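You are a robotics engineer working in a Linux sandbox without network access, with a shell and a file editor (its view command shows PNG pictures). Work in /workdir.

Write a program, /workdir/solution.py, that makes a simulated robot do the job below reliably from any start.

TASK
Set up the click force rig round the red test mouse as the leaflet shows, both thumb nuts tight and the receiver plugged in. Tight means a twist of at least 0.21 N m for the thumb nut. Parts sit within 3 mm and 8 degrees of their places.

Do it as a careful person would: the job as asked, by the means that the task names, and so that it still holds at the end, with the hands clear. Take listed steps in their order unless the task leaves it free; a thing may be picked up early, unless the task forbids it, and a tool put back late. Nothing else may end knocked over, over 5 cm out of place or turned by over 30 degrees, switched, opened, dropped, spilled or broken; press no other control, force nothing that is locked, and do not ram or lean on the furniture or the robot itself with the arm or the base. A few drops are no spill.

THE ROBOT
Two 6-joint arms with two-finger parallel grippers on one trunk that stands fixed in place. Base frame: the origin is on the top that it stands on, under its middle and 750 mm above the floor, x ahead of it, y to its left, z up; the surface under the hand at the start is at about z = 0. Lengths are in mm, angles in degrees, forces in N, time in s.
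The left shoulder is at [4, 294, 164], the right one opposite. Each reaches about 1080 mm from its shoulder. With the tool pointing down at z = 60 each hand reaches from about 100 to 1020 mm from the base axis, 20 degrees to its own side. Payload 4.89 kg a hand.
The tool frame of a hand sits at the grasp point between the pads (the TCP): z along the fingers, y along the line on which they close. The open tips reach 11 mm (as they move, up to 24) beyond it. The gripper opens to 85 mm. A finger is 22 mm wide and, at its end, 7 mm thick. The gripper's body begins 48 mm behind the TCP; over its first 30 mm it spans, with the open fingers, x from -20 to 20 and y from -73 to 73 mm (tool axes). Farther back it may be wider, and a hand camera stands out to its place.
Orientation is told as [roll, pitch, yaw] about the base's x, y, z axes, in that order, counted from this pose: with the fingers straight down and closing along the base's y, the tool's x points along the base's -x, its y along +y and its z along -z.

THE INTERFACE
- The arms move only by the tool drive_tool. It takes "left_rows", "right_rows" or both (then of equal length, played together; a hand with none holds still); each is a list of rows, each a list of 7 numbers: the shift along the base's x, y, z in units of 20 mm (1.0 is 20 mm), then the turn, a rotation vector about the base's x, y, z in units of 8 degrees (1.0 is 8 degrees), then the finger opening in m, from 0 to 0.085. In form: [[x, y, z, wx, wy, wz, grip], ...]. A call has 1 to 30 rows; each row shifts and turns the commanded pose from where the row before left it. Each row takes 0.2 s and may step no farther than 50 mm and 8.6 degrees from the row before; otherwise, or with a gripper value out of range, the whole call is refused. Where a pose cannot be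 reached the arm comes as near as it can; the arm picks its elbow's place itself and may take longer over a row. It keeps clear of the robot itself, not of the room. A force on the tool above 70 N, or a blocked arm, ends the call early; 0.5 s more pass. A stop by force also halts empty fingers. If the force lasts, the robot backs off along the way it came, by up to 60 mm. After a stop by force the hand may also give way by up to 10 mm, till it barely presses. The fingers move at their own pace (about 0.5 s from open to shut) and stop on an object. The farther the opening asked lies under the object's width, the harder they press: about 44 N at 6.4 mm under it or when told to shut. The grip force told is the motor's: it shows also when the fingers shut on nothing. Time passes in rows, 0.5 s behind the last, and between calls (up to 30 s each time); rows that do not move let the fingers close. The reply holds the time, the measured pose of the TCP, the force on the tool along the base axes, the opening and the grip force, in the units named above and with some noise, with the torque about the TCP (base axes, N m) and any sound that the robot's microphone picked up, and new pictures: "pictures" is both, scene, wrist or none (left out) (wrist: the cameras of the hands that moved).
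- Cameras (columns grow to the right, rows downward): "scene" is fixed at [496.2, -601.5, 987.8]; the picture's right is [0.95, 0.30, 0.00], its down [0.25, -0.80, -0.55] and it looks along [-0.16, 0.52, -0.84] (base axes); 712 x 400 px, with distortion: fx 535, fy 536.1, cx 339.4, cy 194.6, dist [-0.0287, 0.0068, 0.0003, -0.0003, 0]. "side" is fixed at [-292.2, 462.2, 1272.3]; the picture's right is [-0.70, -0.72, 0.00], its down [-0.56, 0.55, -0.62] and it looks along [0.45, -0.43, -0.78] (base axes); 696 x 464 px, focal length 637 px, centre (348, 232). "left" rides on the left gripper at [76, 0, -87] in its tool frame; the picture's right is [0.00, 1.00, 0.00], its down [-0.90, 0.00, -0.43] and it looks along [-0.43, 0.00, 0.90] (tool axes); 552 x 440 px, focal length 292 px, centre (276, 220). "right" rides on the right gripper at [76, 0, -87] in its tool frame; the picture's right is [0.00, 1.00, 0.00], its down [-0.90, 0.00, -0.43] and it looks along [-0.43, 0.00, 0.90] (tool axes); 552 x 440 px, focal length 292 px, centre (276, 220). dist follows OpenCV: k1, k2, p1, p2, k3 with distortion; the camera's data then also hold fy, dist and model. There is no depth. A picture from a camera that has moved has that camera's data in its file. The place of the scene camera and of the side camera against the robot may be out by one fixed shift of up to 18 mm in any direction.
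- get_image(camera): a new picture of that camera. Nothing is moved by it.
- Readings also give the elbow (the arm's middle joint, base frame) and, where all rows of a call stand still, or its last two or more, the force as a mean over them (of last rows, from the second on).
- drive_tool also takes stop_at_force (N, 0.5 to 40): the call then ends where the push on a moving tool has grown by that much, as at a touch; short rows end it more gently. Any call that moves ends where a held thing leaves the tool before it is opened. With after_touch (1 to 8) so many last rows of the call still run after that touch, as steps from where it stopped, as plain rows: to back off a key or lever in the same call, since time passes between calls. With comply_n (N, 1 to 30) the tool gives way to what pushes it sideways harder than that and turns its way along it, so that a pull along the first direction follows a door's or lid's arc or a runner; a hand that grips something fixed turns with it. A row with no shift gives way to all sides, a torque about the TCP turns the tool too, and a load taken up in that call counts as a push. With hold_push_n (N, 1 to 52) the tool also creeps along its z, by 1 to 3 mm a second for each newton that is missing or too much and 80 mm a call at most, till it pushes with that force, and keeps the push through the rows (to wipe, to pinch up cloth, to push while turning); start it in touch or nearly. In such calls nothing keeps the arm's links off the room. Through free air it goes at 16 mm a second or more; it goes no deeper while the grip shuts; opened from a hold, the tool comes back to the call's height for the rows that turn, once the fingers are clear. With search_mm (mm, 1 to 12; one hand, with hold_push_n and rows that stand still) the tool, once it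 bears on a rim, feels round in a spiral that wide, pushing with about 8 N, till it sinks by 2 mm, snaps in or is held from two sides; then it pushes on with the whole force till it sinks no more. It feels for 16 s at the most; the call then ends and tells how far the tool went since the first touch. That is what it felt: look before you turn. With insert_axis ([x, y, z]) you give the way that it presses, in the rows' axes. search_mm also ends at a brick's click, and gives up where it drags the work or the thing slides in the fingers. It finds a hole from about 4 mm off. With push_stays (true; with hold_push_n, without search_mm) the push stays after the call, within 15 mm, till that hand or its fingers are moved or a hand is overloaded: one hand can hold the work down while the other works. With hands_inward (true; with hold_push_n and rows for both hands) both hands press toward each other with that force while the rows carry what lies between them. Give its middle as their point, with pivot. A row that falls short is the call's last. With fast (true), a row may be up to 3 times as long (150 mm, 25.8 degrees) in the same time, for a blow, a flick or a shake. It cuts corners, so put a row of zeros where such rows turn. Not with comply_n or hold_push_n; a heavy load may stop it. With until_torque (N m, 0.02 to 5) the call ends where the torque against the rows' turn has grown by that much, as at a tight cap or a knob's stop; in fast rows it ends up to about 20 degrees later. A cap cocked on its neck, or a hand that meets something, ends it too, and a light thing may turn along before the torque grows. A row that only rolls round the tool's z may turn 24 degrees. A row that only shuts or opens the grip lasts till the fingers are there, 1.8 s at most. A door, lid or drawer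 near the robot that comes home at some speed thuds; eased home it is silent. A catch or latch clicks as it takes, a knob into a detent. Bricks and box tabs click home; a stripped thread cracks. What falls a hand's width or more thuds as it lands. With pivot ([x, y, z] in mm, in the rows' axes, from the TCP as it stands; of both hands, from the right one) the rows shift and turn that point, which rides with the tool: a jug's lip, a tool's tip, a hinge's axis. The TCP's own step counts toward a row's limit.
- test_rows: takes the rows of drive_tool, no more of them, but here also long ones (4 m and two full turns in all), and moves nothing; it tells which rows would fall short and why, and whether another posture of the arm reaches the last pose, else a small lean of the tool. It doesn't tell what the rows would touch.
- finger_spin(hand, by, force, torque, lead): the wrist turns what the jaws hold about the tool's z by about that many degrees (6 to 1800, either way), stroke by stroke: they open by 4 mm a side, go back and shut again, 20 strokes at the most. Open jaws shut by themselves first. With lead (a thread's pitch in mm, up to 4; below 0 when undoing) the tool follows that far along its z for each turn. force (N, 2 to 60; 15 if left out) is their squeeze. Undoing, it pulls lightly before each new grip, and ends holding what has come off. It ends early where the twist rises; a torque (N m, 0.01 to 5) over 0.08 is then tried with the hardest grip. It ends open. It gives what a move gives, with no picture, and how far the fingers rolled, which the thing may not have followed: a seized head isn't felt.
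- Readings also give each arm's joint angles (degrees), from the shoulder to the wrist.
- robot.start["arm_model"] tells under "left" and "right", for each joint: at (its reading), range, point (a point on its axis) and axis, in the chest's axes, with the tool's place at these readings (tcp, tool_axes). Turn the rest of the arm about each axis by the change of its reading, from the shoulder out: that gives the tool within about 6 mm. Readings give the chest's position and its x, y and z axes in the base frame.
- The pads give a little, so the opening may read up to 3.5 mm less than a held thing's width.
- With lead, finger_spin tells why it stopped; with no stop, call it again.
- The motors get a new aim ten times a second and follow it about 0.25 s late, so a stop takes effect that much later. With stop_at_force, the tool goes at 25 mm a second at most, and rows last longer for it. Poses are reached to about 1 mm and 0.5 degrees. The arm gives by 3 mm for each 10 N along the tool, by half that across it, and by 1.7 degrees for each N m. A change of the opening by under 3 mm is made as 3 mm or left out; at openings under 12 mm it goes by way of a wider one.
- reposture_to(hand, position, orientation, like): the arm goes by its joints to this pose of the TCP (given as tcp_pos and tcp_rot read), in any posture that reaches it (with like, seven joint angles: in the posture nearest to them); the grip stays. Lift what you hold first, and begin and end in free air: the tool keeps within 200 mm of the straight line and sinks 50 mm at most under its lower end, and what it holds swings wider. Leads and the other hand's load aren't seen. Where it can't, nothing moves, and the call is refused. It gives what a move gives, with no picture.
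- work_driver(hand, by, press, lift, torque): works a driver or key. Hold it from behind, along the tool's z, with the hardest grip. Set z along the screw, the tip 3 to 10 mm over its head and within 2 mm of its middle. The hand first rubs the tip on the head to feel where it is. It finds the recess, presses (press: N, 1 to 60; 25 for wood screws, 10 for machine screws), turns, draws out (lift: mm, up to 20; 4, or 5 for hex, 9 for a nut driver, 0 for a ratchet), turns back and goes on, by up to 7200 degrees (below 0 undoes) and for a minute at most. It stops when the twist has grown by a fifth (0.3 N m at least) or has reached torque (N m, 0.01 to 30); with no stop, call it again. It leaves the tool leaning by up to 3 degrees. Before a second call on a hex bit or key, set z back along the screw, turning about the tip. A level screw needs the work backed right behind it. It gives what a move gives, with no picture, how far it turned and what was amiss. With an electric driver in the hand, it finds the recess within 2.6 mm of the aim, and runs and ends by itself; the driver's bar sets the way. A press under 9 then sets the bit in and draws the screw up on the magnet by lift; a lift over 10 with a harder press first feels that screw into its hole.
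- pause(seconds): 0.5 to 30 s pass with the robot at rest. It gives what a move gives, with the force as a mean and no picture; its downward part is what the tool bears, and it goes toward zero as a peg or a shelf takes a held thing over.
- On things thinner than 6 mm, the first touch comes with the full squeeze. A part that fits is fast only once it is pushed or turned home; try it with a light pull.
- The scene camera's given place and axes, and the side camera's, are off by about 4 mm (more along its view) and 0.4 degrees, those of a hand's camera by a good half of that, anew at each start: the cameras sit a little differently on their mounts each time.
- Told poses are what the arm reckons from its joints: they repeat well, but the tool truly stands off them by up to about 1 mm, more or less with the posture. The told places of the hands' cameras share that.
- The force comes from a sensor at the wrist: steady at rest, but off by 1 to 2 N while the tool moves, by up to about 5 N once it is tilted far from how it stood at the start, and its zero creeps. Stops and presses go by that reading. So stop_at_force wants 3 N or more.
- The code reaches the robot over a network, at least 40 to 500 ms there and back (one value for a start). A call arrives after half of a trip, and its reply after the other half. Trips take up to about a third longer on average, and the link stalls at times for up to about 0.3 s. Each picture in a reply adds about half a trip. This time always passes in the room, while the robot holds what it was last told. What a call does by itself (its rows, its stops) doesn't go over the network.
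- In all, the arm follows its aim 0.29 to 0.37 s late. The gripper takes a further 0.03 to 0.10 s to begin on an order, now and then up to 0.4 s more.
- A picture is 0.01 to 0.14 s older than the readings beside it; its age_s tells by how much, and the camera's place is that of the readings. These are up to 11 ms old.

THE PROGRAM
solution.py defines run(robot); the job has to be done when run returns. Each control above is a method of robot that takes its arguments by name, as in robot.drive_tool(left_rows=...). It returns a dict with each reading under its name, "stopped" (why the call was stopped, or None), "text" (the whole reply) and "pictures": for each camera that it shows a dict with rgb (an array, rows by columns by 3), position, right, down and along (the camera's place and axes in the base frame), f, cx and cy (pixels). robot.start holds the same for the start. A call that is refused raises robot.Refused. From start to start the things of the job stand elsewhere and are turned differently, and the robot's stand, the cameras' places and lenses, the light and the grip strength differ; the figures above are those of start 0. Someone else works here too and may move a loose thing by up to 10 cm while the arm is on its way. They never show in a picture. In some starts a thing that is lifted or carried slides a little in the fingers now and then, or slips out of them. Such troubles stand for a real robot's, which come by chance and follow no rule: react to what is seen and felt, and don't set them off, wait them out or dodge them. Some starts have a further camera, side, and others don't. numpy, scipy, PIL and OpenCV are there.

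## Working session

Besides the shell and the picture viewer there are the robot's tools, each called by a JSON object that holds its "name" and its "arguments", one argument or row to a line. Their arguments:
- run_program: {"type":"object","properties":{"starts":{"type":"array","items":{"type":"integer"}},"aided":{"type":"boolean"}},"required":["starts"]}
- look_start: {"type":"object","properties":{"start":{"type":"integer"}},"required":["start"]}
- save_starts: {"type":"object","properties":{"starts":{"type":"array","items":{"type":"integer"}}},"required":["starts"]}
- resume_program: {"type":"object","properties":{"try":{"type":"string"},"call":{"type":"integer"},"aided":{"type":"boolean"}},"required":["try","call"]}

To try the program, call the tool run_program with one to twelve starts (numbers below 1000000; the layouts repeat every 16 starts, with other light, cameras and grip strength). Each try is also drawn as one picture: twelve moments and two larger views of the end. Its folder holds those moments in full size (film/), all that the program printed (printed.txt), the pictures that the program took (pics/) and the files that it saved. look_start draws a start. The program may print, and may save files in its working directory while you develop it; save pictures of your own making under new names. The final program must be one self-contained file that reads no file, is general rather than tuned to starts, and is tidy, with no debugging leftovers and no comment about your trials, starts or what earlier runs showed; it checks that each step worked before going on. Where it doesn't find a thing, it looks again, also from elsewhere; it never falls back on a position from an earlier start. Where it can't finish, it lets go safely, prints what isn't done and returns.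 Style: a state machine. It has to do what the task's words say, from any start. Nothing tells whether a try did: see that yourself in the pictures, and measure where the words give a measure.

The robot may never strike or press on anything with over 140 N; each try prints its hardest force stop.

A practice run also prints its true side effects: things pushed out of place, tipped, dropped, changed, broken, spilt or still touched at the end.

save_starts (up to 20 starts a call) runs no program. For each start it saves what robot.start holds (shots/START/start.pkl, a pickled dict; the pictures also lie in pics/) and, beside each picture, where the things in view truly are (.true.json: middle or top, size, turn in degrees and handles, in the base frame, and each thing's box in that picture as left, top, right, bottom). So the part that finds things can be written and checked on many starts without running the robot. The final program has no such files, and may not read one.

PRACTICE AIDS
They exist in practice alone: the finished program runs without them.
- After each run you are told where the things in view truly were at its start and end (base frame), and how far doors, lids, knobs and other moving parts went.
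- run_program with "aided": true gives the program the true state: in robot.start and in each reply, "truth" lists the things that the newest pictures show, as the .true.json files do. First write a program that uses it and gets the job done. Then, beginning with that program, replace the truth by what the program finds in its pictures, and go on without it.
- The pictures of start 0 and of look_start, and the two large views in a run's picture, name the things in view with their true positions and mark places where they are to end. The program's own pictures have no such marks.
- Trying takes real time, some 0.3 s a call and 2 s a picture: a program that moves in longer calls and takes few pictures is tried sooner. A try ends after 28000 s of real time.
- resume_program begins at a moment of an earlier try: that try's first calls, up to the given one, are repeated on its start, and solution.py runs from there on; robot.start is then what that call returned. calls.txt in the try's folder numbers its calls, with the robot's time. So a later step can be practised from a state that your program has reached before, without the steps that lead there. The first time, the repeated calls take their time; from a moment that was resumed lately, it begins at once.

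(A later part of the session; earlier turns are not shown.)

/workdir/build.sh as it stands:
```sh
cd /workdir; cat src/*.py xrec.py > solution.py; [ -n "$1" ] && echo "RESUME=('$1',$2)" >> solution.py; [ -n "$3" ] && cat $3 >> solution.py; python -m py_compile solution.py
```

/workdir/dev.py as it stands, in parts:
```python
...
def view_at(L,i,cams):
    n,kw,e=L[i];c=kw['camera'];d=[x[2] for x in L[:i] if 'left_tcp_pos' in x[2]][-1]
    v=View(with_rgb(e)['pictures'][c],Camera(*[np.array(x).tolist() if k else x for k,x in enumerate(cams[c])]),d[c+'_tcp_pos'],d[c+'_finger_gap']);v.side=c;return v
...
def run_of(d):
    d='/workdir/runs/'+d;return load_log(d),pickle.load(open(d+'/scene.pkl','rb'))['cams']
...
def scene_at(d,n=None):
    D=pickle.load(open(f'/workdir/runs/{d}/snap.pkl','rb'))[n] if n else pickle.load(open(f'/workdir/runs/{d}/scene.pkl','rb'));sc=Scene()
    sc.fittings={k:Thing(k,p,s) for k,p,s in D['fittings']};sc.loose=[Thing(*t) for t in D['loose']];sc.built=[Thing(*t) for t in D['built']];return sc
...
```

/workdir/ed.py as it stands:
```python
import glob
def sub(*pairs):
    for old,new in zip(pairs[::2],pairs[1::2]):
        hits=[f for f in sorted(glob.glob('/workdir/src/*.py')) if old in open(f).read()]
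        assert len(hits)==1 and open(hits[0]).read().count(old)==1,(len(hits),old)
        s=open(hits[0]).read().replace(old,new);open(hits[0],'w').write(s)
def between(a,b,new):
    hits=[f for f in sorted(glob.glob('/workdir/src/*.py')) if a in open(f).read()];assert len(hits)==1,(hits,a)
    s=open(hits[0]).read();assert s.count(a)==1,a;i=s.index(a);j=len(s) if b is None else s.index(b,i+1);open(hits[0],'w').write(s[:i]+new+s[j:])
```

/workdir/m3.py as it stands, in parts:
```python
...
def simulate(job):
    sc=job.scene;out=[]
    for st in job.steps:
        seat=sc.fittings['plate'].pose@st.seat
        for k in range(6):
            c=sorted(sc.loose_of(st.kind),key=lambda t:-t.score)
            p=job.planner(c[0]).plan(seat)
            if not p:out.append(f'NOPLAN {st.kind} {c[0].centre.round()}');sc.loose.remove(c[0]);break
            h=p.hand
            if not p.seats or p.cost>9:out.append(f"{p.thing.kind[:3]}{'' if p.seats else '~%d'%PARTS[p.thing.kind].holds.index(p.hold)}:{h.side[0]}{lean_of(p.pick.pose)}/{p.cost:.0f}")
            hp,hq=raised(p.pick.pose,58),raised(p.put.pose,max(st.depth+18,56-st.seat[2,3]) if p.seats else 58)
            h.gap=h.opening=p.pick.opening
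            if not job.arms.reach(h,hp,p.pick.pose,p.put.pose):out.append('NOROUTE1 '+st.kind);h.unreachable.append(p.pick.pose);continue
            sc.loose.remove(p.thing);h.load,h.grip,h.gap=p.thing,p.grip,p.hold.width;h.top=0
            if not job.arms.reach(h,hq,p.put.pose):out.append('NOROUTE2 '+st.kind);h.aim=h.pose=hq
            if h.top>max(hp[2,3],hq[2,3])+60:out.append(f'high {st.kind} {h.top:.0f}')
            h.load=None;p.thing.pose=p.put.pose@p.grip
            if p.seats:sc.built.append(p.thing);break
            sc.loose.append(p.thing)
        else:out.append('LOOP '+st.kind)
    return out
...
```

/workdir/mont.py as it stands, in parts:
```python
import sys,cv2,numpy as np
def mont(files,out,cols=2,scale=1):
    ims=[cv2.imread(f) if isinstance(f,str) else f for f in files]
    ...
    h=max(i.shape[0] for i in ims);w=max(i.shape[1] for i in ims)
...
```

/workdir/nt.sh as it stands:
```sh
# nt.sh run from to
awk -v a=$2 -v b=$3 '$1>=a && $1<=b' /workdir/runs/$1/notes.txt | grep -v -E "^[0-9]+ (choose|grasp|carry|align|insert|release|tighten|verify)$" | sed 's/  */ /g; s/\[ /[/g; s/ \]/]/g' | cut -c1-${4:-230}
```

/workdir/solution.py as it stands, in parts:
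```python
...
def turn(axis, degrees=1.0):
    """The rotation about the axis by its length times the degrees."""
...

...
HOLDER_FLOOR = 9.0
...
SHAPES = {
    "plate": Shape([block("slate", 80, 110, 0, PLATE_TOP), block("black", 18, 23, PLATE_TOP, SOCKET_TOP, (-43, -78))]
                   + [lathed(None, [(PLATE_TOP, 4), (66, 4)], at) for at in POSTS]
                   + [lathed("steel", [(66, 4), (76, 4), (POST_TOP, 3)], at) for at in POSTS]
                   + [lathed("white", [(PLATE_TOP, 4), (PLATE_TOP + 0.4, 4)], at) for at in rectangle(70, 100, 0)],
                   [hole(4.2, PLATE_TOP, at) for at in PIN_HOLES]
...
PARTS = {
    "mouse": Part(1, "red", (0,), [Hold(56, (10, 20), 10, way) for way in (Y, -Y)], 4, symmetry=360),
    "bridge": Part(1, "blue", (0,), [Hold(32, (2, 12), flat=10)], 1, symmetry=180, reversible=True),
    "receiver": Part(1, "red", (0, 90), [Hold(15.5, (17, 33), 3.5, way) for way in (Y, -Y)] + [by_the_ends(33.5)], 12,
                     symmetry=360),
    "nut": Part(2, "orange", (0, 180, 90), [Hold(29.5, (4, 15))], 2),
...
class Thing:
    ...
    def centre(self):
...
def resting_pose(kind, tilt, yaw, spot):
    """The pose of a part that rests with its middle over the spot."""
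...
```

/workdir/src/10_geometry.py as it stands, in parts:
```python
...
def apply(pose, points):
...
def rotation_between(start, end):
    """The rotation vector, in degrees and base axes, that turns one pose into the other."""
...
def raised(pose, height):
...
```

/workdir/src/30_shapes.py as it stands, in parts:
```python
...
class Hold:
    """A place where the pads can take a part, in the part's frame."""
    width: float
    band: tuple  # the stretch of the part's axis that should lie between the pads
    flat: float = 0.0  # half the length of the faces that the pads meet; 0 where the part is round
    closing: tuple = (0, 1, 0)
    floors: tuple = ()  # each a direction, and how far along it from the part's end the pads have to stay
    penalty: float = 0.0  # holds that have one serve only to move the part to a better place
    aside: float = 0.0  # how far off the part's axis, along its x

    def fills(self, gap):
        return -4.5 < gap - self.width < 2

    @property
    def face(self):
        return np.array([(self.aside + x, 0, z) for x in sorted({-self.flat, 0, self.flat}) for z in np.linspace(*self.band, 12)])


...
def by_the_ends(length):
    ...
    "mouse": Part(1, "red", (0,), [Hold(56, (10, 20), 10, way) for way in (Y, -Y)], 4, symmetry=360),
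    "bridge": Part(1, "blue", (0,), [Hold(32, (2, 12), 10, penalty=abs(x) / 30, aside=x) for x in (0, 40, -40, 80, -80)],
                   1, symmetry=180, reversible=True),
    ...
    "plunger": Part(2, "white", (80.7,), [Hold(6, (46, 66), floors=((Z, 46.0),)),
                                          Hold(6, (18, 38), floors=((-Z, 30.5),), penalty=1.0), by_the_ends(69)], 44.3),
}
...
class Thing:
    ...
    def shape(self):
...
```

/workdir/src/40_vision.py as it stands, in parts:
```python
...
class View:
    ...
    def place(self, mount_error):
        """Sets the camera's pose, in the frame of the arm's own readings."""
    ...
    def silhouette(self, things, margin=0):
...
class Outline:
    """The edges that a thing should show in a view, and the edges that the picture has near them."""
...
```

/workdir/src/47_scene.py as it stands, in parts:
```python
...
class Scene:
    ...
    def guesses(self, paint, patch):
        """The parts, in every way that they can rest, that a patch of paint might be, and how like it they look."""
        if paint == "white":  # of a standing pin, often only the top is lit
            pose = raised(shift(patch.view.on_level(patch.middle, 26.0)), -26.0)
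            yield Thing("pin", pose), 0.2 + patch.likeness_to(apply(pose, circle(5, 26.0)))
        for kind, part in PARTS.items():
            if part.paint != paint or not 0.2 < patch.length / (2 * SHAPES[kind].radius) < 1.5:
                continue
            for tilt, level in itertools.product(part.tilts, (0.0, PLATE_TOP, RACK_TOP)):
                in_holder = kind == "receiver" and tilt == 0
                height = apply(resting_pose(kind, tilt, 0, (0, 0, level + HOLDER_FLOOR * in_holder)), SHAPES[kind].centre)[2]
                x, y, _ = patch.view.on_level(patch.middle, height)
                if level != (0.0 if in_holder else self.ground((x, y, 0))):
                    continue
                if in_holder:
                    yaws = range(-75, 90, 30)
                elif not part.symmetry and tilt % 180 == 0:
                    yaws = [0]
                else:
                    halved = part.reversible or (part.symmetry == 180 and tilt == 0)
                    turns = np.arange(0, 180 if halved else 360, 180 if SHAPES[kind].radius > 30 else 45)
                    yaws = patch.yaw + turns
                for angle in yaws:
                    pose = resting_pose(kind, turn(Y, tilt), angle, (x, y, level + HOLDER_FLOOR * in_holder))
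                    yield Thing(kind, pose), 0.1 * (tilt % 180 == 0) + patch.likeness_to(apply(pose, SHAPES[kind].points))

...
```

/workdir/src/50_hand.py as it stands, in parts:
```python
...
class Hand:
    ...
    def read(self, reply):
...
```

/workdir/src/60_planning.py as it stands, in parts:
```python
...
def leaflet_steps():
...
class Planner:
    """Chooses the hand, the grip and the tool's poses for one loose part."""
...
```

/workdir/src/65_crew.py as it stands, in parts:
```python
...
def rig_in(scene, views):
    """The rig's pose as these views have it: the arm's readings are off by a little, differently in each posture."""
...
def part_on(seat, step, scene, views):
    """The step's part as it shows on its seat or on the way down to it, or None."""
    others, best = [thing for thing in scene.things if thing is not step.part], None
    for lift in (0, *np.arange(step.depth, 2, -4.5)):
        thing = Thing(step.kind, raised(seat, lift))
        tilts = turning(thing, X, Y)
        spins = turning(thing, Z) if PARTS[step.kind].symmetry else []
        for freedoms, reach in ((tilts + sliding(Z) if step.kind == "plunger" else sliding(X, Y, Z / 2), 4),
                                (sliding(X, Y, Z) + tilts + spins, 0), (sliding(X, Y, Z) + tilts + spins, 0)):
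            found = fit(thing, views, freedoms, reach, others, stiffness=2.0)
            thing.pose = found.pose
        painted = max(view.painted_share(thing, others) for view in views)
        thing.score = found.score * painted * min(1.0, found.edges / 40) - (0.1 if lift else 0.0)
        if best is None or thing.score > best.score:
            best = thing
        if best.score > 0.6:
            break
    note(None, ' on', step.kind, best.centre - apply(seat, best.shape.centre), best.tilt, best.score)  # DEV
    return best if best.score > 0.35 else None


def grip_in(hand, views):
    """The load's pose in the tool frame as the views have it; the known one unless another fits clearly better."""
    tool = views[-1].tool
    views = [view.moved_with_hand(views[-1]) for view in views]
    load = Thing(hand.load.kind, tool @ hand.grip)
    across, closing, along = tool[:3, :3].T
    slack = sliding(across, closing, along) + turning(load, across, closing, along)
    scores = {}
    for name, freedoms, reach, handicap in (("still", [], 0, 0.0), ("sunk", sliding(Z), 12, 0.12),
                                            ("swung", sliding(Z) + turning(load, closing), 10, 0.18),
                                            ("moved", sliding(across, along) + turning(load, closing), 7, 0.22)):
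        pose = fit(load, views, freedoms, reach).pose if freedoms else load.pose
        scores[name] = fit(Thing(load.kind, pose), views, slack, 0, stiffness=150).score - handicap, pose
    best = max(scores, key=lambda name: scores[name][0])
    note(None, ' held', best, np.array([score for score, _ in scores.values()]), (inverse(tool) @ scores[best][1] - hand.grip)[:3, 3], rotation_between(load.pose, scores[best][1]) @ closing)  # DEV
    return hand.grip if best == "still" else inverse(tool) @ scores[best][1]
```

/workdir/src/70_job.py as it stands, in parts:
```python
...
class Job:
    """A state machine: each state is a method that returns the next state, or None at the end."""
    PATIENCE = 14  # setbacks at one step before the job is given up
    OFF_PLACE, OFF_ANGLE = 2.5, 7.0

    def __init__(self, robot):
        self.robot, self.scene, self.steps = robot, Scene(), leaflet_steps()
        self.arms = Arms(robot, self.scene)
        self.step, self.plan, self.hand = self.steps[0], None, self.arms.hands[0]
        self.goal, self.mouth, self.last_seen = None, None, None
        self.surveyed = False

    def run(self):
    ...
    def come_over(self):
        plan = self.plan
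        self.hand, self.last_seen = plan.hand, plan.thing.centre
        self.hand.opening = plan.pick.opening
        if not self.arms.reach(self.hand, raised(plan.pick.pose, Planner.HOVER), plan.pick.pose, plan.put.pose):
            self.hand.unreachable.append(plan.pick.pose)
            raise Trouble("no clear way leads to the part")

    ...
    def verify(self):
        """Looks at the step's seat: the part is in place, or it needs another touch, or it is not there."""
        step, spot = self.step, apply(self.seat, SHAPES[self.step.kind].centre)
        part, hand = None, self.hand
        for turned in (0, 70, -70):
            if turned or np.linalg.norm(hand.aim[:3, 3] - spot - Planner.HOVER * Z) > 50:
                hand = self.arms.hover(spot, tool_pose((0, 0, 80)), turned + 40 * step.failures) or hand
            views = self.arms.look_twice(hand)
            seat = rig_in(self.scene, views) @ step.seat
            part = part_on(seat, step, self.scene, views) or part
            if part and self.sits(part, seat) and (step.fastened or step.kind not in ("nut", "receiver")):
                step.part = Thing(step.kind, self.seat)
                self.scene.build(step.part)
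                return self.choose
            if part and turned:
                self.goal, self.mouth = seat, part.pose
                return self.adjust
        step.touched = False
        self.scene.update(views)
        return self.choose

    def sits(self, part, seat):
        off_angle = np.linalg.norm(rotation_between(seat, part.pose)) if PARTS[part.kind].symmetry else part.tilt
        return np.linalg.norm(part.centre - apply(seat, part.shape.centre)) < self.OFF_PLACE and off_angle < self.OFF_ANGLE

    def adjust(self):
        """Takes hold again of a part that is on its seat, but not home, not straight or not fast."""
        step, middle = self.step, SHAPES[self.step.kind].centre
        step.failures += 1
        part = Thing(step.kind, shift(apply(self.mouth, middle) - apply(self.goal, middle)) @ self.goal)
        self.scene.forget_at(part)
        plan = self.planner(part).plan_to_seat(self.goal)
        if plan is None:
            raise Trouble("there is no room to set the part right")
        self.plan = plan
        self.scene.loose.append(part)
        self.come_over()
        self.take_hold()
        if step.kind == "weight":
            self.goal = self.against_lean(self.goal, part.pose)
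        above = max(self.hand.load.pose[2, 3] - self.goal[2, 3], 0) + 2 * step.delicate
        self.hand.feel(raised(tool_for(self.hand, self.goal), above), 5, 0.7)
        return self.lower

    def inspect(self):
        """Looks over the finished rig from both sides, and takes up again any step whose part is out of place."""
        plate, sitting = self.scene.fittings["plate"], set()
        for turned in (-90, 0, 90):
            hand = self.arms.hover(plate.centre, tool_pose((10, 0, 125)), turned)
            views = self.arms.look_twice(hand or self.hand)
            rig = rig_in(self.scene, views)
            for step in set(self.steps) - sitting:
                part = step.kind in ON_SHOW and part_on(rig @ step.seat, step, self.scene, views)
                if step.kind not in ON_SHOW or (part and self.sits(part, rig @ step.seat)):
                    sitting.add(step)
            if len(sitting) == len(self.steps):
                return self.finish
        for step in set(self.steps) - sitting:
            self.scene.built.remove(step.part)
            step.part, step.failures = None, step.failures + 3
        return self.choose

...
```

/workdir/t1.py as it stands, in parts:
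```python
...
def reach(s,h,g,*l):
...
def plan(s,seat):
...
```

View /workdir/o.png

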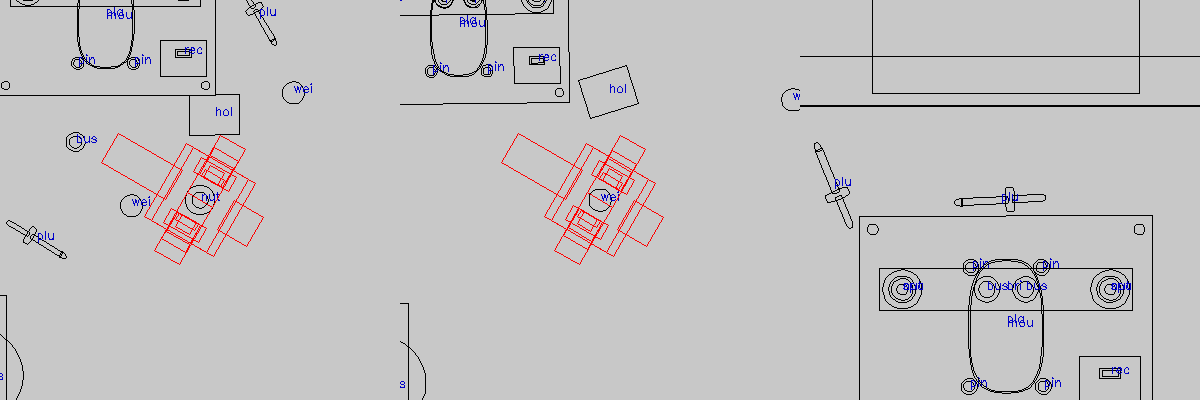

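```bash
cd /workdir && export OMP_NUM_THREADS=1 && python - <<'EOF'
from ed import *
sub('''    aside: float = 0.0  # how far off the part's axis, along its x
''','''    aside: tuple = (0, 0)  # where the pads' middle is, off the part's axis
''','''        return np.array([(self.aside + x, 0, z) for x in sorted({-self.flat, 0, self.flat}) for z in np.linspace(*self.band, 12)])''',
'''        return np.array([(self.aside[0] + x, self.aside[1], z)
                         for x in sorted({-self.flat, 0, self.flat}) for z in np.linspace(*self.band, 12)])''','aside=x)','aside=(x, 0))',
'''penalty=1.0), by_the_ends(69)], 44.3),''','''penalty=1.0)]
                    + [Hold(4.1, (42.2, 42.2), 1.5, Z, ((X, 13.0),), 4.0, (6.5, y)) for y in (0, 5, -5)], 44.3),''',
'''        if not self.arms.reach(self.hand, raised(plan.pick.pose, Planner.HOVER), plan.pick.pose, plan.put.pose):
''','''        poses = raised(plan.pick.pose, Planner.HOVER), plan.pick.pose
        if not (self.arms.reach(self.hand, *poses, plan.put.pose) or self.arms.reach(self.hand, *poses)):
''')
EOF
timeout 570 python m3.py
```

```text
0 7s NOROUTE1 nut NOROUTE1 nut NOROUTE1 nut NOROUTE1 nut NOROUTE1 nut NOROUTE1 nut LOOP nut plu~1:r0/2
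1 7s bri~3:r50/12 NOROUTE1 weight
2 10s nut~0:r36/4 plu~0:r0/1
3 6s 
4 5s 
5 7s plu~1:l0/2
6 12s nut~0:l-35/6 nut~0:r30/4 plu~0:r0/2
7 9s nut~0:r36/4 plu:r41/11
8 12s nut~0:r30/4 plu~4:r0/7 plu~1:r0/2 high plunger 165
9 8s plu~0:r0/1 plu~0:l0/2
10 11s nut~0:r15/3 bus~0:l50/8 bus~0:l50/5 plu~0:l0/1
11 9s bus~0:l50/9 bus~0:l50/4 plu~1:l0/2
12 7s plu~1:l0/3
13 5s plu~0:l0/1
14 5s 
15 8s plu~0:r15/3
```

```bash
cd /workdir && export OMP_NUM_THREADS=1 && sed -i 's/if not job.arms.reach(h,hp,p.pick.pose,p.put.pose):/if not (job.arms.reach(h,hp,p.pick.pose,p.put.pose) or job.arms.reach(h,hp,p.pick.pose)):/' m3.py && cat > p1.py <<'EOF'
exec(open('dev.py').read())
from multiprocessing import Pool
def one(d):
    global note
    L,C=run_of(d);S=pickle.load(open(f'runs/{d}/snap.pkl','rb'));G=pickle.load(open(f'runs/{d}/grips.pkl','rb'));out=[];seen=set()
    for i,(k,g,what) in G.items():
        if what==' grip':g0=g;continue
        if L[i-2][0]!='get_image':continue
        n=max(j for j in S if j<i);sc=scene_at(d,n);done=sum(S[n]['done'])
        if done in seen:continue
        seen.add(done);vs=[view_at(L,j,C) for j in(i-2,i)];steps=leaflet_steps()
        for s,t in zip(steps,sc.built):s.part=t
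        for v in vs:v.clear[v.silhouette([Thing(k,v.tool@g0)],margin=3)]=0
        R=[];note=lambda *a:R.append(a[2:]);rig=rig_in(sc,vs)
        for j,s in enumerate(steps[:done+2]):
            seat=rig@s.seat;t=Thing(s.kind,seat)
            if (j>=done-2 or j>=done-6 and s.kind in ON_SHOW) and min(Outline(t,v,[x for x in sc.things if x is not s.part]).share for v in vs)>.3:
                t0=time.time();part_on(seat,s,sc,vs);out.append((s.kind,j<done,R[-1][3],np.linalg.norm(R[-1][1]),R[-1][2],time.time()-t0))
    return out
with Pool(2) as P:A=sum(P.map(one,sys.argv[1:]),[])
for k in PARTS:
    for st in(True,False):
        B=np.array([a[2:] for a in A if a[:2]==(k,st)])
        if len(B):print(k,st,len(B),'score',np.percentile(B[:,0],[0,25,50,100]),*(['off',np.percentile(B[:,1],[50,90,100]),'tilt',np.percentile(B[:,2],[50,90,100])] if st else []),B[:,3].mean().round(1))
EOF
python p1.py 010_start{0,1,3,4,10,11}
```

```text
mouse True 24 score [0.61 0.68 0.7  0.88] off [0.88 1.53 2.19] tilt [1.48 2.18 2.95] 0.1
mouse False 11 score [0. 0. 0. 0.] 0.3
bridge True 16 score [0.59 0.72 0.76 0.89] off [1.19 1.61 1.8 ] tilt [0.78 1.48 1.81] 0.2
bridge False 10 score [0. 0. 0. 0.] 0.6
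receiver True 16 score [0.74 0.82 0.86 0.9 ] off [0.83 1.66 1.78] tilt [2.98 4.28 5.03] 0.2
receiver False 7 score [0. 0. 0. 0.] 0.1
nut True 23 score [0.76 0.79 0.84 0.92] off [0.77 1.26 1.77] tilt [0.92 1.91 2.79] 0.1
nut False 11 score [0. 0. 0. 0.] 0.2
weight False 8 score [0.   0.   0.   0.02] 0.4
spacer True 9 score [0.7  0.82 0.84 0.9 ] off [1.04 2.87 2.89] tilt [0.52 0.73 0.73] 0.0
spacer False 19 score [0.05 0.12 0.14 0.3 ] 0.6
pin True 37 score [0.86 0.91 0.94 0.97] off [0.58 1.01 1.96] tilt [0.62 1.21 2.26] 0.1
pin False 38 score [0.   0.14 0.15 0.26] 0.2
bush True 12 score [0.83 0.84 0.88 0.96] off [1.   1.46 1.6 ] tilt [0.86 1.21 1.44] 0.1
bush False 9 score [0.   0.   0.03 0.1 ] 0.2
plunger True 8 score [0.58 0.61 0.7  0.77] off [0.93 1.4  1.9 ] tilt [3.46 5.25 5.76] 0.2
plunger False 11 score [0.24 0.25 0.27 0.61] 0.6
```

```bash
cd /workdir && export OMP_NUM_THREADS=1 && python - <<'EOF'
from ed import *
sub('best.score > 0.35 else None\n\n\ndef grip_in','best.score > 0.42 else None\n\n\ndef grip_in','    OFF_PLACE, OFF_ANGLE = 2.5, 7.0\n','',
'if part and self.sits(part, seat) and','if part and sits(part, seat) and','self.sits(part, rig','sits(part, rig',
'def grip_in(hand','''def sits(part, seat):
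    """Whether the part is in its place. Only a weight has the play to be just outside it, so it gets a margin."""
    off = part.centre - apply(seat, part.shape.centre)
    askew = np.linalg.norm(rotation_between(seat, part.pose)) if PARTS[part.kind].symmetry else part.tilt
    return np.hypot(*off[:2]) < (2.3 if part.kind == "weight" else 3) and abs(off[2]) < 3 and askew < 8


def grip_in(hand''')
between('    def sits(self','    def adjust(','')
EOF
sh build.sh
```

```text
(no output)
```

{"name": "run_program", "arguments": {
  "starts": [4,8],
  "aided": true
}}

```text
start 4: the program ran to its end; ended at 81 s after 42 calls; force stops 0; side effects: none; picture: runs/012_start4/film.png
truly, at the start (base frame, mm): locating pin middle [152.0, -21.0, 14.0], turned 67.0 degrees; locating pin middle [480.0, 53.0, 14.0], turned -12.0 degrees; locating pin middle [381.0, 160.0, 14.0], turned 86.0 degrees; locating pin middle [472.0, -114.0, 14.0], turned -132.0 degrees; red test mouse middle [564.0, 242.0, 16.0], turned 88.0 degrees; guide bridge middle [472.0, -268.0, 6.0], turned 91.0 degrees; spacer middle [147.0, 275.0, 20.0], turned 139.0 degrees; guide bush middle [169.0, 66.0, 10.0], turned -162.0 degrees; plunger middle [437.0, 122.0, 8.0], turned -80.0 degrees; ring weight middle [575.0, -381.0, 9.0], turned -80.0 degrees; spacer middle [402.0, 200.0, 20.0], turned 118.0 degrees; guide bush middle [207.0, -85.0, 10.0], turned 180.0 degrees; plunger middle [337.0, 326.0, 8.0], turned 100.0 degrees; ring weight middle [357.0, -402.0, 9.0], turned 141.0 degrees; red receiver middle [340.0, -246.0, 26.0], turned -65.0 degrees; thumb nut middle [202.0, -139.0, 8.0], turned 77.0 degrees
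truly, at the end (base frame, mm): locating pin middle [152.0, -21.0, 14.0], turned 67.0 degrees; locating pin middle [480.0, 53.0, 14.0], turned -12.0 degrees; locating pin middle [381.0, 160.0, 14.0], turned 86.0 degrees; locating pin middle [472.0, -114.0, 14.0], turned -132.0 degrees; red test mouse middle [564.0, 242.0, 16.0], turned 88.0 degrees; guide bridge middle [472.0, -268.0, 6.0], turned 91.0 degrees; spacer middle [147.0, 275.0, 20.0], turned 139.0 degrees; guide bush middle [169.0, 66.0, 10.0], turned -162.0 degrees; plunger middle [437.0, 122.0, 8.0], turned -80.0 degrees; ring weight middle [575.0, -381.0, 9.0], turned -80.0 degrees; spacer middle [402.0, 200.0, 20.0], turned 118.0 degrees; guide bush middle [207.0, -85.0, 10.0], turned 180.0 degrees; plunger middle [337.0, 326.0, 8.0], turned 100.0 degrees; ring weight middle [357.0, -402.0, 9.0], turned 141.0 degrees; red receiver middle [340.0, -246.0, 26.0], turned -65.0 degrees; thumb nut middle [202.0, -139.0, 8.0], turned 77.0 degrees
Traceback (most recent call last):
  File "solution.py", line 1988, in run
    job.run()
    ~~~~~~~^^
  File "solution.py", line 1587, in run
    following = state()
  File "solution.py", line 1627, in survey
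    self.scene.update(both)
    ~~~~~~~~~~~~~~~~~^^^^^^
  File "solution.py", line 921, in update
    ranked = sorted(seen + unseen + self.discover(views, seen), key=lambda thing: -thing.score)
                                    ~~~~~~~~~~~~~^^^^^^^^^^^^^
  File "solution.py", line 891, in discover
    guesses = dict(self.guesses(paint, patch))
  File "solution.py", line 827, in guesses
    height = apply(resting_pose(kind, tilt, 0, (0, 0, level + HOLDER_FLOOR * in_holder)), SHAPES[kind].centre)[2]
                   ~~~~~~~~~~~~^^^^^^^^^^^^^^^^^^^^^^^^^^^^^^^^^^^^^^^^^^^^^^^^^^^^^^^^^
  File "solution.py", line 397, in resting_pose
    shape, pose = SHAPES[kind], turn(Z, yaw) @ attitude
                                ~~~~~~~~~~~~~^~~~~~~~~~
ValueError: matmul: Input operand 1 does not have enough dimensions (has 0, gufunc core with signature (n?,k),(k,m?)->(n?,m?) requires 1)
42 calls real 75 cpu 8

start 8: the program ran to its end; ended at 84 s after 42 calls; force stops 0; side effects: none; picture: runs/012_start8/film.png
truly, at the start (base frame, mm): locating pin middle [173.0, 186.0, 14.0], turned 22.0 degrees; locating pin middle [371.0, 408.0, 14.0], turned 55.0 degrees; locating pin middle [388.0, 262.0, 14.0], turned 6.0 degrees; locating pin middle [216.0, 384.0, 14.0], turned -83.0 degrees; red test mouse middle [506.0, 401.0, 16.0], turned 98.0 degrees; guide bridge middle [518.0, -213.0, 6.0], turned 143.0 degrees; spacer middle [438.0, 518.0, 20.0], turned 114.0 degrees; plunger middle [463.0, 249.0, 8.0], turned -66.0 degrees; ring weight middle [269.0, 69.0, 9.0], turned -71.0 degrees; spacer middle [232.0, 152.0, 20.0], turned -14.0 degrees; guide bush middle [225.0, 224.0, 10.0], turned -125.0 degrees; plunger middle [452.0, 124.0, 8.0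], turned 2.0 degrees; ring weight middle [347.0, -69.0, 9.0], turned -16.0 degrees; red receiver middle [251.0, -93.0, 26.0], turned -91.0 degrees; thumb nut middle [128.0, -253.0, 8.0], turned -82.0 degrees; thumb nut middle [169.0, 126.0, 8.0], turned 50.0 degrees
truly, at the end (base frame, mm): locating pin middle [173.0, 186.0, 14.0], turned 22.0 degrees; locating pin middle [371.0, 408.0, 14.0], turned 55.0 degrees; locating pin middle [388.0, 262.0, 14.0], turned 6.0 degrees; locating pin middle [216.0, 384.0, 14.0], turned -83.0 degrees; red test mouse middle [506.0, 401.0, 16.0], turned 98.0 degrees; guide bridge middle [518.0, -213.0, 6.0], turned 143.0 degrees; spacer middle [438.0, 518.0, 20.0], turned 114.0 degrees; guide bush middle [202.0, 485.0, 10.0], turned -57.0 degrees; plunger middle [463.0, 249.0, 8.0], turned -66.0 degrees; ring weight middle [269.0, 69.0, 9.0], turned -71.0 degrees; spacer middle [232.0, 152.0, 20.0], turned -14.0 degrees; guide bush middle [225.0, 224.0, 10.0], turned -125.0 degrees; plunger middle [452.0, 124.0, 8.0], turned 2.0 degrees; ring weight middle [347.0, -69.0, 9.0], turned -16.0 degrees; red receiver middle [251.0, -93.0, 26.0], turned -91.0 degrees; thumb nut middle [169.0, 126.0, 8.0], turned 50.0 degrees
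Traceback (most recent call last):
  File "solution.py", line 1988, in run
    job.run()
    ~~~~~~~^^
  File "solution.py", line 1587, in run
    following = state()
  File "solution.py", line 1627, in survey
    self.scene.update(both)
    ~~~~~~~~~~~~~~~~~^^^^^^
  File "solution.py", line 921, in update
    ranked = sorted(seen + unseen + self.discover(views, seen), key=lambda thing: -thing.score)
                                    ~~~~~~~~~~~~~^^^^^^^^^^^^^
  File "solution.py", line 891, in discover
    guesses = dict(self.guesses(paint, patch))
  File "solution.py", line 827, in guesses
    height = apply(resting_pose(kind, tilt, 0, (0, 0, level + HOLDER_FLOOR * in_holder)), SHAPES[kind].centre)[2]
                   ~~~~~~~~~~~~^^^^^^^^^^^^^^^^^^^^^^^^^^^^^^^^^^^^^^^^^^^^^^^^^^^^^^^^^
  File "solution.py", line 397, in resting_pose
    shape, pose = SHAPES[kind], turn(Z, yaw) @ attitude
                                ~~~~~~~~~~~~~^~~~~~~~~~
ValueError: matmul: Input operand 1 does not have enough dimensions (has 0, gufunc core with signature (n?,k),(k,m?)->(n?,m?) requires 1)
42 calls real 80 cpu 10
```

```bash
cd /workdir && export OMP_NUM_THREADS=1 && python - <<'EOF'
from ed import *
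sub('''                height = apply(resting_pose(kind, tilt, 0, (0, 0, level + HOLDER_FLOOR * in_holder)), SHAPES[kind].centre)[2]
''','''                attitude, floor = turn(Y, tilt), level + HOLDER_FLOOR * in_holder
                height = Thing(kind, resting_pose(kind, attitude, 0, (0, 0, floor))).centre[2]
''','resting_pose(kind, turn(Y, tilt), angle, (x, y, level + HOLDER_FLOOR * in_holder))','resting_pose(kind, attitude, angle, (x, y, floor))')
EOF
sh build.sh; python d1.py 012_start4 | head -1; python -m pyflakes solution.py 2>&1 | head
```

```text
012_start4 | 18
python3.13: No module named pyflakes
Exception ignored on flushing sys.stdout:
BrokenPipeError: [Errno 32] Broken pipe
```

{"name": "run_program", "arguments": {
  "starts": [4,8],
  "aided": true
}}

```text
start 4: the program ran to its end; ended at 1782 s after 766 calls; force stops 0; side effects: none; picture: runs/013_start4/film.png
truly, at the start (base frame, mm): locating pin middle [152.0, -21.0, 14.0], turned 67.0 degrees; locating pin middle [480.0, 53.0, 14.0], turned -12.0 degrees; locating pin middle [381.0, 160.0, 14.0], turned 86.0 degrees; locating pin middle [472.0, -114.0, 14.0], turned -132.0 degrees; red test mouse middle [564.0, 242.0, 16.0], turned 88.0 degrees; guide bridge middle [472.0, -268.0, 6.0], turned 91.0 degrees; spacer middle [147.0, 275.0, 20.0], turned 139.0 degrees; guide bush middle [169.0, 66.0, 10.0], turned -162.0 degrees; plunger middle [437.0, 122.0, 8.0], turned -80.0 degrees; ring weight middle [575.0, -381.0, 9.0], turned -80.0 degrees; spacer middle [402.0, 200.0, 20.0], turned 118.0 degrees; guide bush middle [207.0, -85.0, 10.0], turned 180.0 degrees; plunger middle [337.0, 326.0, 8.0], turned 100.0 degrees; ring weight middle [357.0, -402.0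, 9.0], turned 141.0 degrees; red receiver middle [340.0, -246.0, 26.0], turned -65.0 degrees; thumb nut middle [202.0, -139.0, 8.0], turned 77.0 degrees
truly, at the end (base frame, mm): locating pin middle [312.0, -52.0, 19.0], turned 67.0 degrees; locating pin middle [402.0, -53.0, 19.0], turned -25.0 degrees; locating pin middle [401.0, -106.0, 19.0], turned 86.0 degrees; locating pin middle [312.0, -107.0, 19.0], turned -162.0 degrees; red test mouse middle [357.0, -80.0, 30.0], turned -90.0 degrees; guide bridge middle [385.0, -80.0, 60.0], turned 90.0 degrees; spacer middle [385.0, -158.0, 34.0], turned 140.0 degrees; guide bush middle [386.0, -65.0, 65.0], turned -157.0 degrees; plunger middle [386.0, -96.0, 74.0], turned 141.0 degrees; ring weight middle [388.0, -65.0, 93.0], turned 27.0 degrees; spacer middle [385.0, -2.0, 34.0], turned 109.0 degrees; guide bush middle [385.0, -96.0, 65.0], turned 110.0 degrees; plunger middle [387.0, -65.0, 74.0], turned 35.0 degrees; ring weight middle [386.0, -315.0, 10.0], turned 12.0 degrees; red receiver middle [322.0, -158.0, 37.0], turned -90.0 degrees; thumb nut middle [385.0, -2.0, 73.0], turned 52.0 degrees
locating pin 1: the left arm stopped on its way: stopped in row 5 (left hand): the held thing left the tool; the commanded pose is now the measured one
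plunger 2: the left arm stopped on its way: stopped in row 28 (left hand): the held thing left the tool; the commanded pose is now the measured one
weight 1: the left arm stopped on its way: stopped in row 9 (left hand): the held thing left the tool; the commanded pose is now the measured one
weight 1: the part does not go in
Not done: weight 2
766 calls real 1620 cpu 106

start 8: the program ran to its end; ended at 1764 s after 886 calls; force stops 0; side effects: none; picture: runs/013_start8/film.png
truly, at the start (base frame, mm): locating pin middle [173.0, 186.0, 14.0], turned 22.0 degrees; locating pin middle [371.0, 408.0, 14.0], turned 55.0 degrees; locating pin middle [388.0, 262.0, 14.0], turned 6.0 degrees; locating pin middle [216.0, 384.0, 14.0], turned -83.0 degrees; red test mouse middle [506.0, 401.0, 16.0], turned 98.0 degrees; guide bridge middle [518.0, -213.0, 6.0], turned 143.0 degrees; spacer middle [438.0, 518.0, 20.0], turned 114.0 degrees; plunger middle [463.0, 249.0, 8.0], turned -66.0 degrees; ring weight middle [269.0, 69.0, 9.0], turned -71.0 degrees; spacer middle [232.0, 152.0, 20.0], turned -14.0 degrees; guide bush middle [225.0, 224.0, 10.0], turned -125.0 degrees; plunger middle [452.0, 124.0, 8.0], turned 2.0 degrees; ring weight middle [347.0, -69.0, 9.0], turned -16.0 degrees; red receiver middle [251.0, -93.0, 26.0], turned -91.0 degrees; thumb nut middle [128.0, -253.0, 8.0], turned -82.0 degrees; thumb nut middle [169.0, 126.0, 8.0], turned 50.0 degrees
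truly, at the end (base frame, mm): locating pin middle [312.0, 92.0, 19.0], turned 22.0 degrees; locating pin middle [312.0, 148.0, 19.0], turned 56.0 degrees; locating pin middle [402.0, 147.0, 19.0], turned 5.0 degrees; locating pin middle [402.0, 94.0, 19.0], turned -83.0 degrees; red test mouse middle [357.0, 120.0, 30.0], turned -90.0 degrees; guide bridge middle [385.0, 120.0, 60.0], turned 90.0 degrees; spacer middle [385.0, 43.0, 34.0], turned 114.0 degrees; guide bush middle [386.0, 105.0, 65.0], turned 67.0 degrees; plunger middle [387.0, 105.0, 75.0], turned 155.0 degrees; ring weight middle [380.0, 132.0, 89.0], turned -94.0 degrees; spacer middle [386.0, 198.0, 34.0], turned -10.0 degrees; guide bush middle [384.0, 135.0, 66.0], turned -112.0 degrees; plunger middle [383.0, 134.0, 71.0], turned 118.0 degrees; ring weight middle [389.0, 106.0, 93.0], turned 22.0 degrees; red receiver middle [322.0, 42.0, 38.0], turned -90.0 degrees; thumb nut middle [385.0, 42.0, 73.0], turned -107.0 degrees
weight 1: the fingers met something on their way down
weight 1: the fingers met something on their way down
weight 1: the fingers met something on their way down
Not done: weight 1, weight 2
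886 calls real 1666 cpu 104
```

```bash
cd /workdir; sh nt.sh 013_start4 43 400 170 | grep -v -E "^[0-9]+ (rig|seen|shut|lower|enter|plan)" | awk '{printf "%s | ", $0} /^[0-9]+ on /{print ""}' | sed -E 's/\| [0-9]+ /| /g; s/held still \[([0-9.]+)[^|]*/held \1 /' | cut -c1-520
```

```text
50 grip [0.18 0. 0.03] 0.69 40 | TROUBLE the left arm stopped on its way: stopped in row 5 (left hand): the held thing left the tool; the commanded pose is now the measured one | recover | locating pin 1 approach | grip [0.47 -0. 0.3] 0.72 40 | held 0.78 | in False [0.11 0.34 -6.45] [-0.3 -0.3 0.3] | down False [0.11 0.34 -0.35] [-0.6 -0.5 1.2] | on pin [0.39 0.07 -0.7] 0.72 0.97 | 
78 locating pin 2 approach | grip [0.53 0. 0.61] 0.65 40 | held 0.78 | in False [0.15 0.09 -6.22] [-0.7 -0.2 -0.2] | down False [0.55 0.29 -0.82] [-0.7 0.2 0.5] | on pin [-0.4 -0.1 0.57] 0.28 0.97 | 
104 locating pin 3 approach | grip [0.73 -0. 0.42] 0.67 40 | held 0.73 | in False [-0.28 -0.56 -6.29] [-0.1 -0.2 0.2] | down False [-0.48 -0.76 -0.49] [-0.3 -0.2 0.5] | on pin [-0.17 -0.57 -0.6] 0.41 0.95 | 
130 locating pin 4 approach | grip [0.52 0. -0.09] 0.7 40 | held 0.67 | in False [-0.16 -0.32 -5.52] [0.8 -3.5 1.4] | down False [-0.16 -0.62 -0.72] [-0.4 -1.7 1.5] | on pin [-0.37 0.68 0.77] 0.29 0.96 | 
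156 receiver approach | grip [0.71 -0. 0.76] 0.84 32 | held 0.69 | in True [-0.18 -0.1 -2.39] [-1.3 -0.5 1.3] | search [-1.48 0.2 -5.79] [-0.2 -0.38 5.41] the left tool went since the first touch: [-1.1, 0.7, -3.1] stopped in row 4 (left hand): it sank and bears again, or is he | down False [0. -0. 5.21] [-0.7 -0.5 0.3] | plug_in | plug [1.1 -0.4 -0.39] [-1.01 0.46 9.43] the left tool went since the first touch: [0.8, -0.5, -5.3] heard: snap stopped in row 4 (left hand): it sank and bears again, | on receiver [-0.2
185 mouse approach | grip [0.11 -0.01 1.23] 0.61 185 | held 0.68 | in False [-0.33 0.14 -6.17] [-0.8 0.1 -1.] | down False [-0.53 -0.06 -0.47] [-0.8 -0.2 0.5] | on mouse [-0.72 -0.07 -0.07] 0.73 0.73 | 
212 spacer 1 approach | grip [-0.28 0. 1.04] 0.57 86 | held 0.91 | in False [-0.01 -0.15 -6.07] [0.2 -0.4 0.2] | down True [0.09 -0.05 51.73] [0.2 -0.5 0.7] | press [-0.31 -1.25 -0.57] [-0.26 -0.79 2.76] the right tool went since the first touch: [-0.3, -1.2, -52.0] stopped in row 4 (right hand): it sank and bears again, or | on spacer [0.44 -0.47 -1.49] 0.42 0.73 | 
240 spacer 2 approach | grip [-0.98 -0. -0.1] 0.84 82 | held 0.7 | in False [-0.24 0.45 -5.6] [-1.2 1.6 1.4] | down False [-0.14 0.25 -0.] [-0.9 2. 1.7] | on spacer [-0.17 0.38 -0.02] 0.47 0.51 | 
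268 bridge approach | grip [-0.52 -0. 0.79] 0.82 238 | held 0.75 | in False [-0.04 0.36 -5.91] [-1. 0.5 -2.2] | down True [-0.14 0.16 11.69] [-1. 0. -2.2] | press [-0.54 -0.44 -0.61] [-1.06 0.48 3.14] the left tool went since the first touch: [-0.7, -0.5, -0.4] | on bridge [-0.5 -0.48 -0.14] 1.39 0.72 | 
295 thumb nut 1 approach | grip [-0.34 -0. 0.4] 0.86 87 | held 0.86 | in True [-0.09 0.73 -4.78] [-0.5 0.4 0.8] | down False [-0.09 0.73 -0.38] [-0.5 0.4 0.8] | spin [384.8 -2.2 98.1] 42.8 fingers rolled: 1000.0 strokes: 7 | spin [384.3 -2.2 95.6] 41.6 fingers rolled: 900.0 strokes: 6 | spin [384.7 -2.2 95.3] 41.6 fingers rolled: 264.0 strokes: 4 stopped: the twist at the wrist rose to the torque asked for | on nut [-0.53 0.19 0.44] 2.11 0.91 | 
323 thumb nut 2 approach | grip [-0.41 -0. 0.02] 0.85 90 | held 0.88 | in True [-0.1 -0.02 -5.86] [-1. 0. 0.5] | down False [-0.1 -0.02 -1.46] [-1. 0. 0.5] | spin [384.6 -158.4 97.4] 43.7 fingers rolled: 1040.0 strokes: 7 | spin [383.3 -158.2 94.5] 42.8 fingers rolled: 900.0 strokes: 6 | spin [384.6 -158.4 94.3] 42.1 fingers rolled: 255.0 strokes: 4 stopped: the twist at the wrist rose to the torque asked for | on nut [-0.49 -0.46 -0.84] 2.26 0.86 | 
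351 bush 1 approach | grip [0.31 0. -0.2] 0.88 62 | held 0.86 | on bridge [-0.18 -0.79 -1.06] 1.24 0.8 | 
365 guide [-0.48 -0.94 -1.17] [-0.06 -0.91 -1.21] 0.85 129 | in False [-0.55 0.04 -6.13] [-0.7 0. -0.6] | down False [-0.35 0.04 1.17] [-0.9 0.2 0.3] | on bush [-1.4 -1.37 -0.99] 1.16 0.92 | 
377 bush 2 approach | grip [0.65 -0. 0.66] 0.85 67 | held 0.85 | on bridge [-0.53 -0.25 -0.01] 0.44 0.75 | 
389 guide [-0.51 -0.25 -0.01] [-0.51 -0.24 0.01] 0.83 126 | in False [-0.27 -0.85 -6.56] [-1.1 0.5 -0.3] | down False [-0.37 -0.75 -0.36] [-0.1 -0.4 0.3] | 
```

```bash
cd /workdir && cat > nb.sh <<'EOF'
# brief notes: nb.sh run from to [extra exclude]
sh /workdir/nt.sh $1 $2 $3 ${5:-130} | grep -v -E "^[0-9]+ (rig|seen|shut|lower|enter|plan|recover|plug_in|set_down|${4:-zzz})" | sed -E 's/held still \[([0-9.]+).*/held \1/; s/the (left|right) arm stopped on its way: stopped in//; s/; the commanded.*//; s/the (left|right) tool went since the first touch://' | awk '/approach|adjust|inspect|search$/{print ""} {printf "%s | ", $0} END{print ""}'
EOF
sh nb.sh 013_start4 400 640; python top.py 013_start4 400 640
```

```text
401 on bush [-0.95 -1.1 -0.5] 1.37 0.93 | 
401 plunger 1 approach | 409 grip [0.32 0.5 0.1] 0.72 103 | 415 held 0.73 | 415 on bush [-1.18 -0.48 0.32] 0.67 0.9 | 415 guide [-1.29 -0.49 0.31] [-1.06 -0.47 0.31] 0.9 121 | 420 in False [0.43 0.12 -5.73] [1.1 -0.4 0.1] | 422 down False [0.33 0.22 -0.53] [1.7 -0.2 0.2] | 428 on plunger [-0.74 0.02 0.3] 1.44 0.67 | 
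428 plunger 2 approach | 436 grip [-1.22 -0.21 0.51] 0.79 99 | 438 TROUBLE  row 28 (left hand): the held thing left the tool | 
441 plunger 2 approach | 449 grip [0.25 -0.03 0.16] 0.79 76 | 455 held 0.78 | 460 down [-0.12 -0.33 0.3] [-0.2 0.6 1.2] | 
463 plunger 2 approach | 471 grip [-0.48 -0.09 0.9] 0.7 100 | 477 held 0.71 | 477 on bush [-1.09 -1.35 0.01] 0.69 0.93 | 477 guide [-1.12 -1.47 0.01] [-1.07 -1.24 0.02] 0.93 122 | 482 in False [0.13 0.32 -6.06] [0.9 2.8 1.5] | 484 down False [-0.37 0.42 -1.16] [0.2 2.9 1.8] | 490 on plunger [-0.17 -1.47 0.04] 5.93 0.68 | 
490 weight 1 approach | 498 grip [-0.23 0. -0.44] 0.89 65 | 500 TROUBLE  row 9 (left hand): the held thing left the tool | 
503 weight 1 approach | 512 grip [0.36 -0. 0.02] 0.56 73 | 518 held 0.8 | 518 on plunger [0.29 0.62 -2.02] 6.17 0.65 | 518 guide [-3.44 0.88 -2.11] [3.95 0.27 -1.71] 0.64 83 | 523 in True [0.28 0.4 0.55] [-0.1 -0.9 0.7] | 528 in True [0.08 1.3 0.55] [0. -0.7 1.2] | 533 in True [-0.22 -1.1 0.55] [0.2 -0.7 0.7] | 538 in True [1.58 3. 0.35] [0.5 -1.2 0.7] | 542 in True [-1.22 -1.4 0.25] [1. -1.2 1.5] | 542 TROUBLE the part does not go in | 549 held 0.8 | 549 on plunger [0.52 0.2 -0.52] 2.23 0.73 | 549 guide [1.85 0.18 -0.52] [-0.84 0.18 -0.47] 0.73 109 | 554 in False [-0.33 0.03 -6.38] [0.6 -0.8 0.5] | 556 down False [-0.5 -0.45 -0.3] [0. -0.9 0.1] | 562 on weight [-5.55 -0.71 -1.24] 6.85 0.68 | 567 on weight [-5.23 -1.4 -0.33] 2.04 0.67 | 
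567 adjust | 574 grip [-0.66 -0. 0.17] 0.41 67 | 576 down False [0.12 -0.87 0.37] [0.2 -1. 0.3] | 582 on weight [-1.87 1.27 0.57] 4.55 0.2 | 587 on weight [-5.26 1.12 -1.75] 6.36 0.69 | 
587 adjust | 594 grip [-1.46 -0. -0.04] 0.41 64 | 596 down False [0.72 0.44 0.45] [0.2 -1.2 -0.5] | 602 on weight [-0.95 2.51 -2.18] 5.47 0.58 | 607 on weight [-0.5 2.55 -1.67] 3.92 0.57 | 
607 adjust | 614 grip [-0.75 0. 0.59] 0.53 66 | 616 down False [-0.41 -0.16 -0.38] [0.6 -0.7 0.1] | 622 on weight [-5.49 -1.72 -0.8] 6.89 0.68 | 627 on weight [-4.59 -1.84 -1.33] 6.78 0.52 | 
627 adjust | 634 grip [-0.69 -0. 0.22] 0.47 66 | 636 down False [0.09 0.29 0.23] [0. -0.5 -0.2] | 
401 mous -3 0 30 /-90 | bush 25 14 65 /0 | bush 25 -15 65 /0
413 mous -3 0 30 /-90 | bush 25 14 65 /0 | bush 25 -15 65 /0 | plun 5 -5 127 /0
415 mous -3 0 30 /-90 | bush 25 14 65 /0 | bush 25 -15 65 /0 | plun 45 34 127 /0
426 mous -3 0 30 /-90 | bush 25 14 65 /0 | bush 25 -15 65 /0 | plun 25 14 74 /1
455 mous -3 0 30 /-90 | bush 25 14 65 /0 | plun -172 -19 71 /82 | bush 25 -15 65 /0 | plun 25 14 74 /1
463 mous -3 0 30 /-90 | bush 25 14 65 /0 | bush 25 -15 65 /0 | plun 25 14 74 /1
475 mous -3 0 30 /-90 | bush 25 14 65 /0 | plun 50 -28 128 /1 | bush 25 -15 65 /0 | plun 25 14 74 /1
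477 mous -3 0 30 /-90 | bush 25 14 65 /0 | plun 1 1 128 /1 | bush 25 -15 65 /0 | plun 25 14 74 /1
488 mous -3 0 30 /-90 | bush 25 14 65 /0 | plun 25 -16 75 /3 | bush 25 -16 65 /0 | plun 25 14 74 /1
516 mous -3 0 30 /-90 | bush 25 14 65 /0 | plun 25 -16 75 /3 | weig 49 -1 136 /1 | bush 25 -16 65 /0 | plun 25 14 74 /1
518 mous -3 0 30 /-90 | bush 25 14 65 /0 | plun 25 -16 75 /3 | weig 0 27 137 /0 | bush 25 -16 65 /0 | plun 25 14 74 /1
547 mous -3 0 30 /-90 | bush 26 15 65 /0 | plun 25 -16 75 /3 | weig 49 -1 136 /0 | bush 25 -16 65 /0 | plun 26 15 74 /1
549 mous -3 0 30 /-90 | bush 26 15 65 /0 | plun 25 -16 75 /3 | weig 1 28 136 /0 | bush 25 -16 65 /0 | plun 26 15 74 /1
560 mous -3 0 30 /-90 | bush 24 15 66 /5 | plun 25 -16 75 /3 | weig 20 14 92 /5 | bush 25 -16 65 /0 | plun 23 15 74 /5
574 mous -3 0 30 /-90 | bush 24 14 66 /6 | plun 25 -16 75 /3 | weig 20 13 93 /5 | bush 25 -16 65 /0 | plun 23 14 74 /7
580 mous -3 0 30 /-90 | bush 24 15 66 /7 | plun 25 -16 75 /3 | weig 20 16 92 /7 | bush 25 -16 65 /0 | plun 23 16 74 /7
594 mous -3 0 30 /-90 | bush 24 15 66 /4 | plun 25 -16 75 /3 | weig 20 16 93 /6 | bush 25 -16 65 /0 | plun 23 15 74 /7
600 mous -3 0 30 /-90 | bush 25 15 66 /4 | plun 25 -16 75 /3 | weig 25 18 93 /5 | bush 25 -16 65 /0 | plun 25 16 74 /5
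614 mous -3 0 30 /-90 | bush 25 15 65 /2 | plun 26 -16 75 /3 | weig 25 18 93 /4 | bush 25 -16 65 /0 | plun 25 16 74 /4
620 mous -3 0 30 /-90 | bush 24 14 66 /6 | plun 26 -16 74 /2 | weig 20 13 93 /7 | bush 25 -16 65 /0 | plun 22 14 74 /7
634 mous -3 0 30 /-90 | bush 24 14 66 /5 | plun 26 -16 74 /2 | weig 21 13 93 /3 | bush 25 -16 65 /0 | plun 23 13 74 /6
640 mous -3 0 30 /-90 | bush 26 15 65 /1 | plun 26 -16 74 /2 | weig 28 15 93 /2 | bush 25 -16 65 /0 | plun 27 15 74 /2
```

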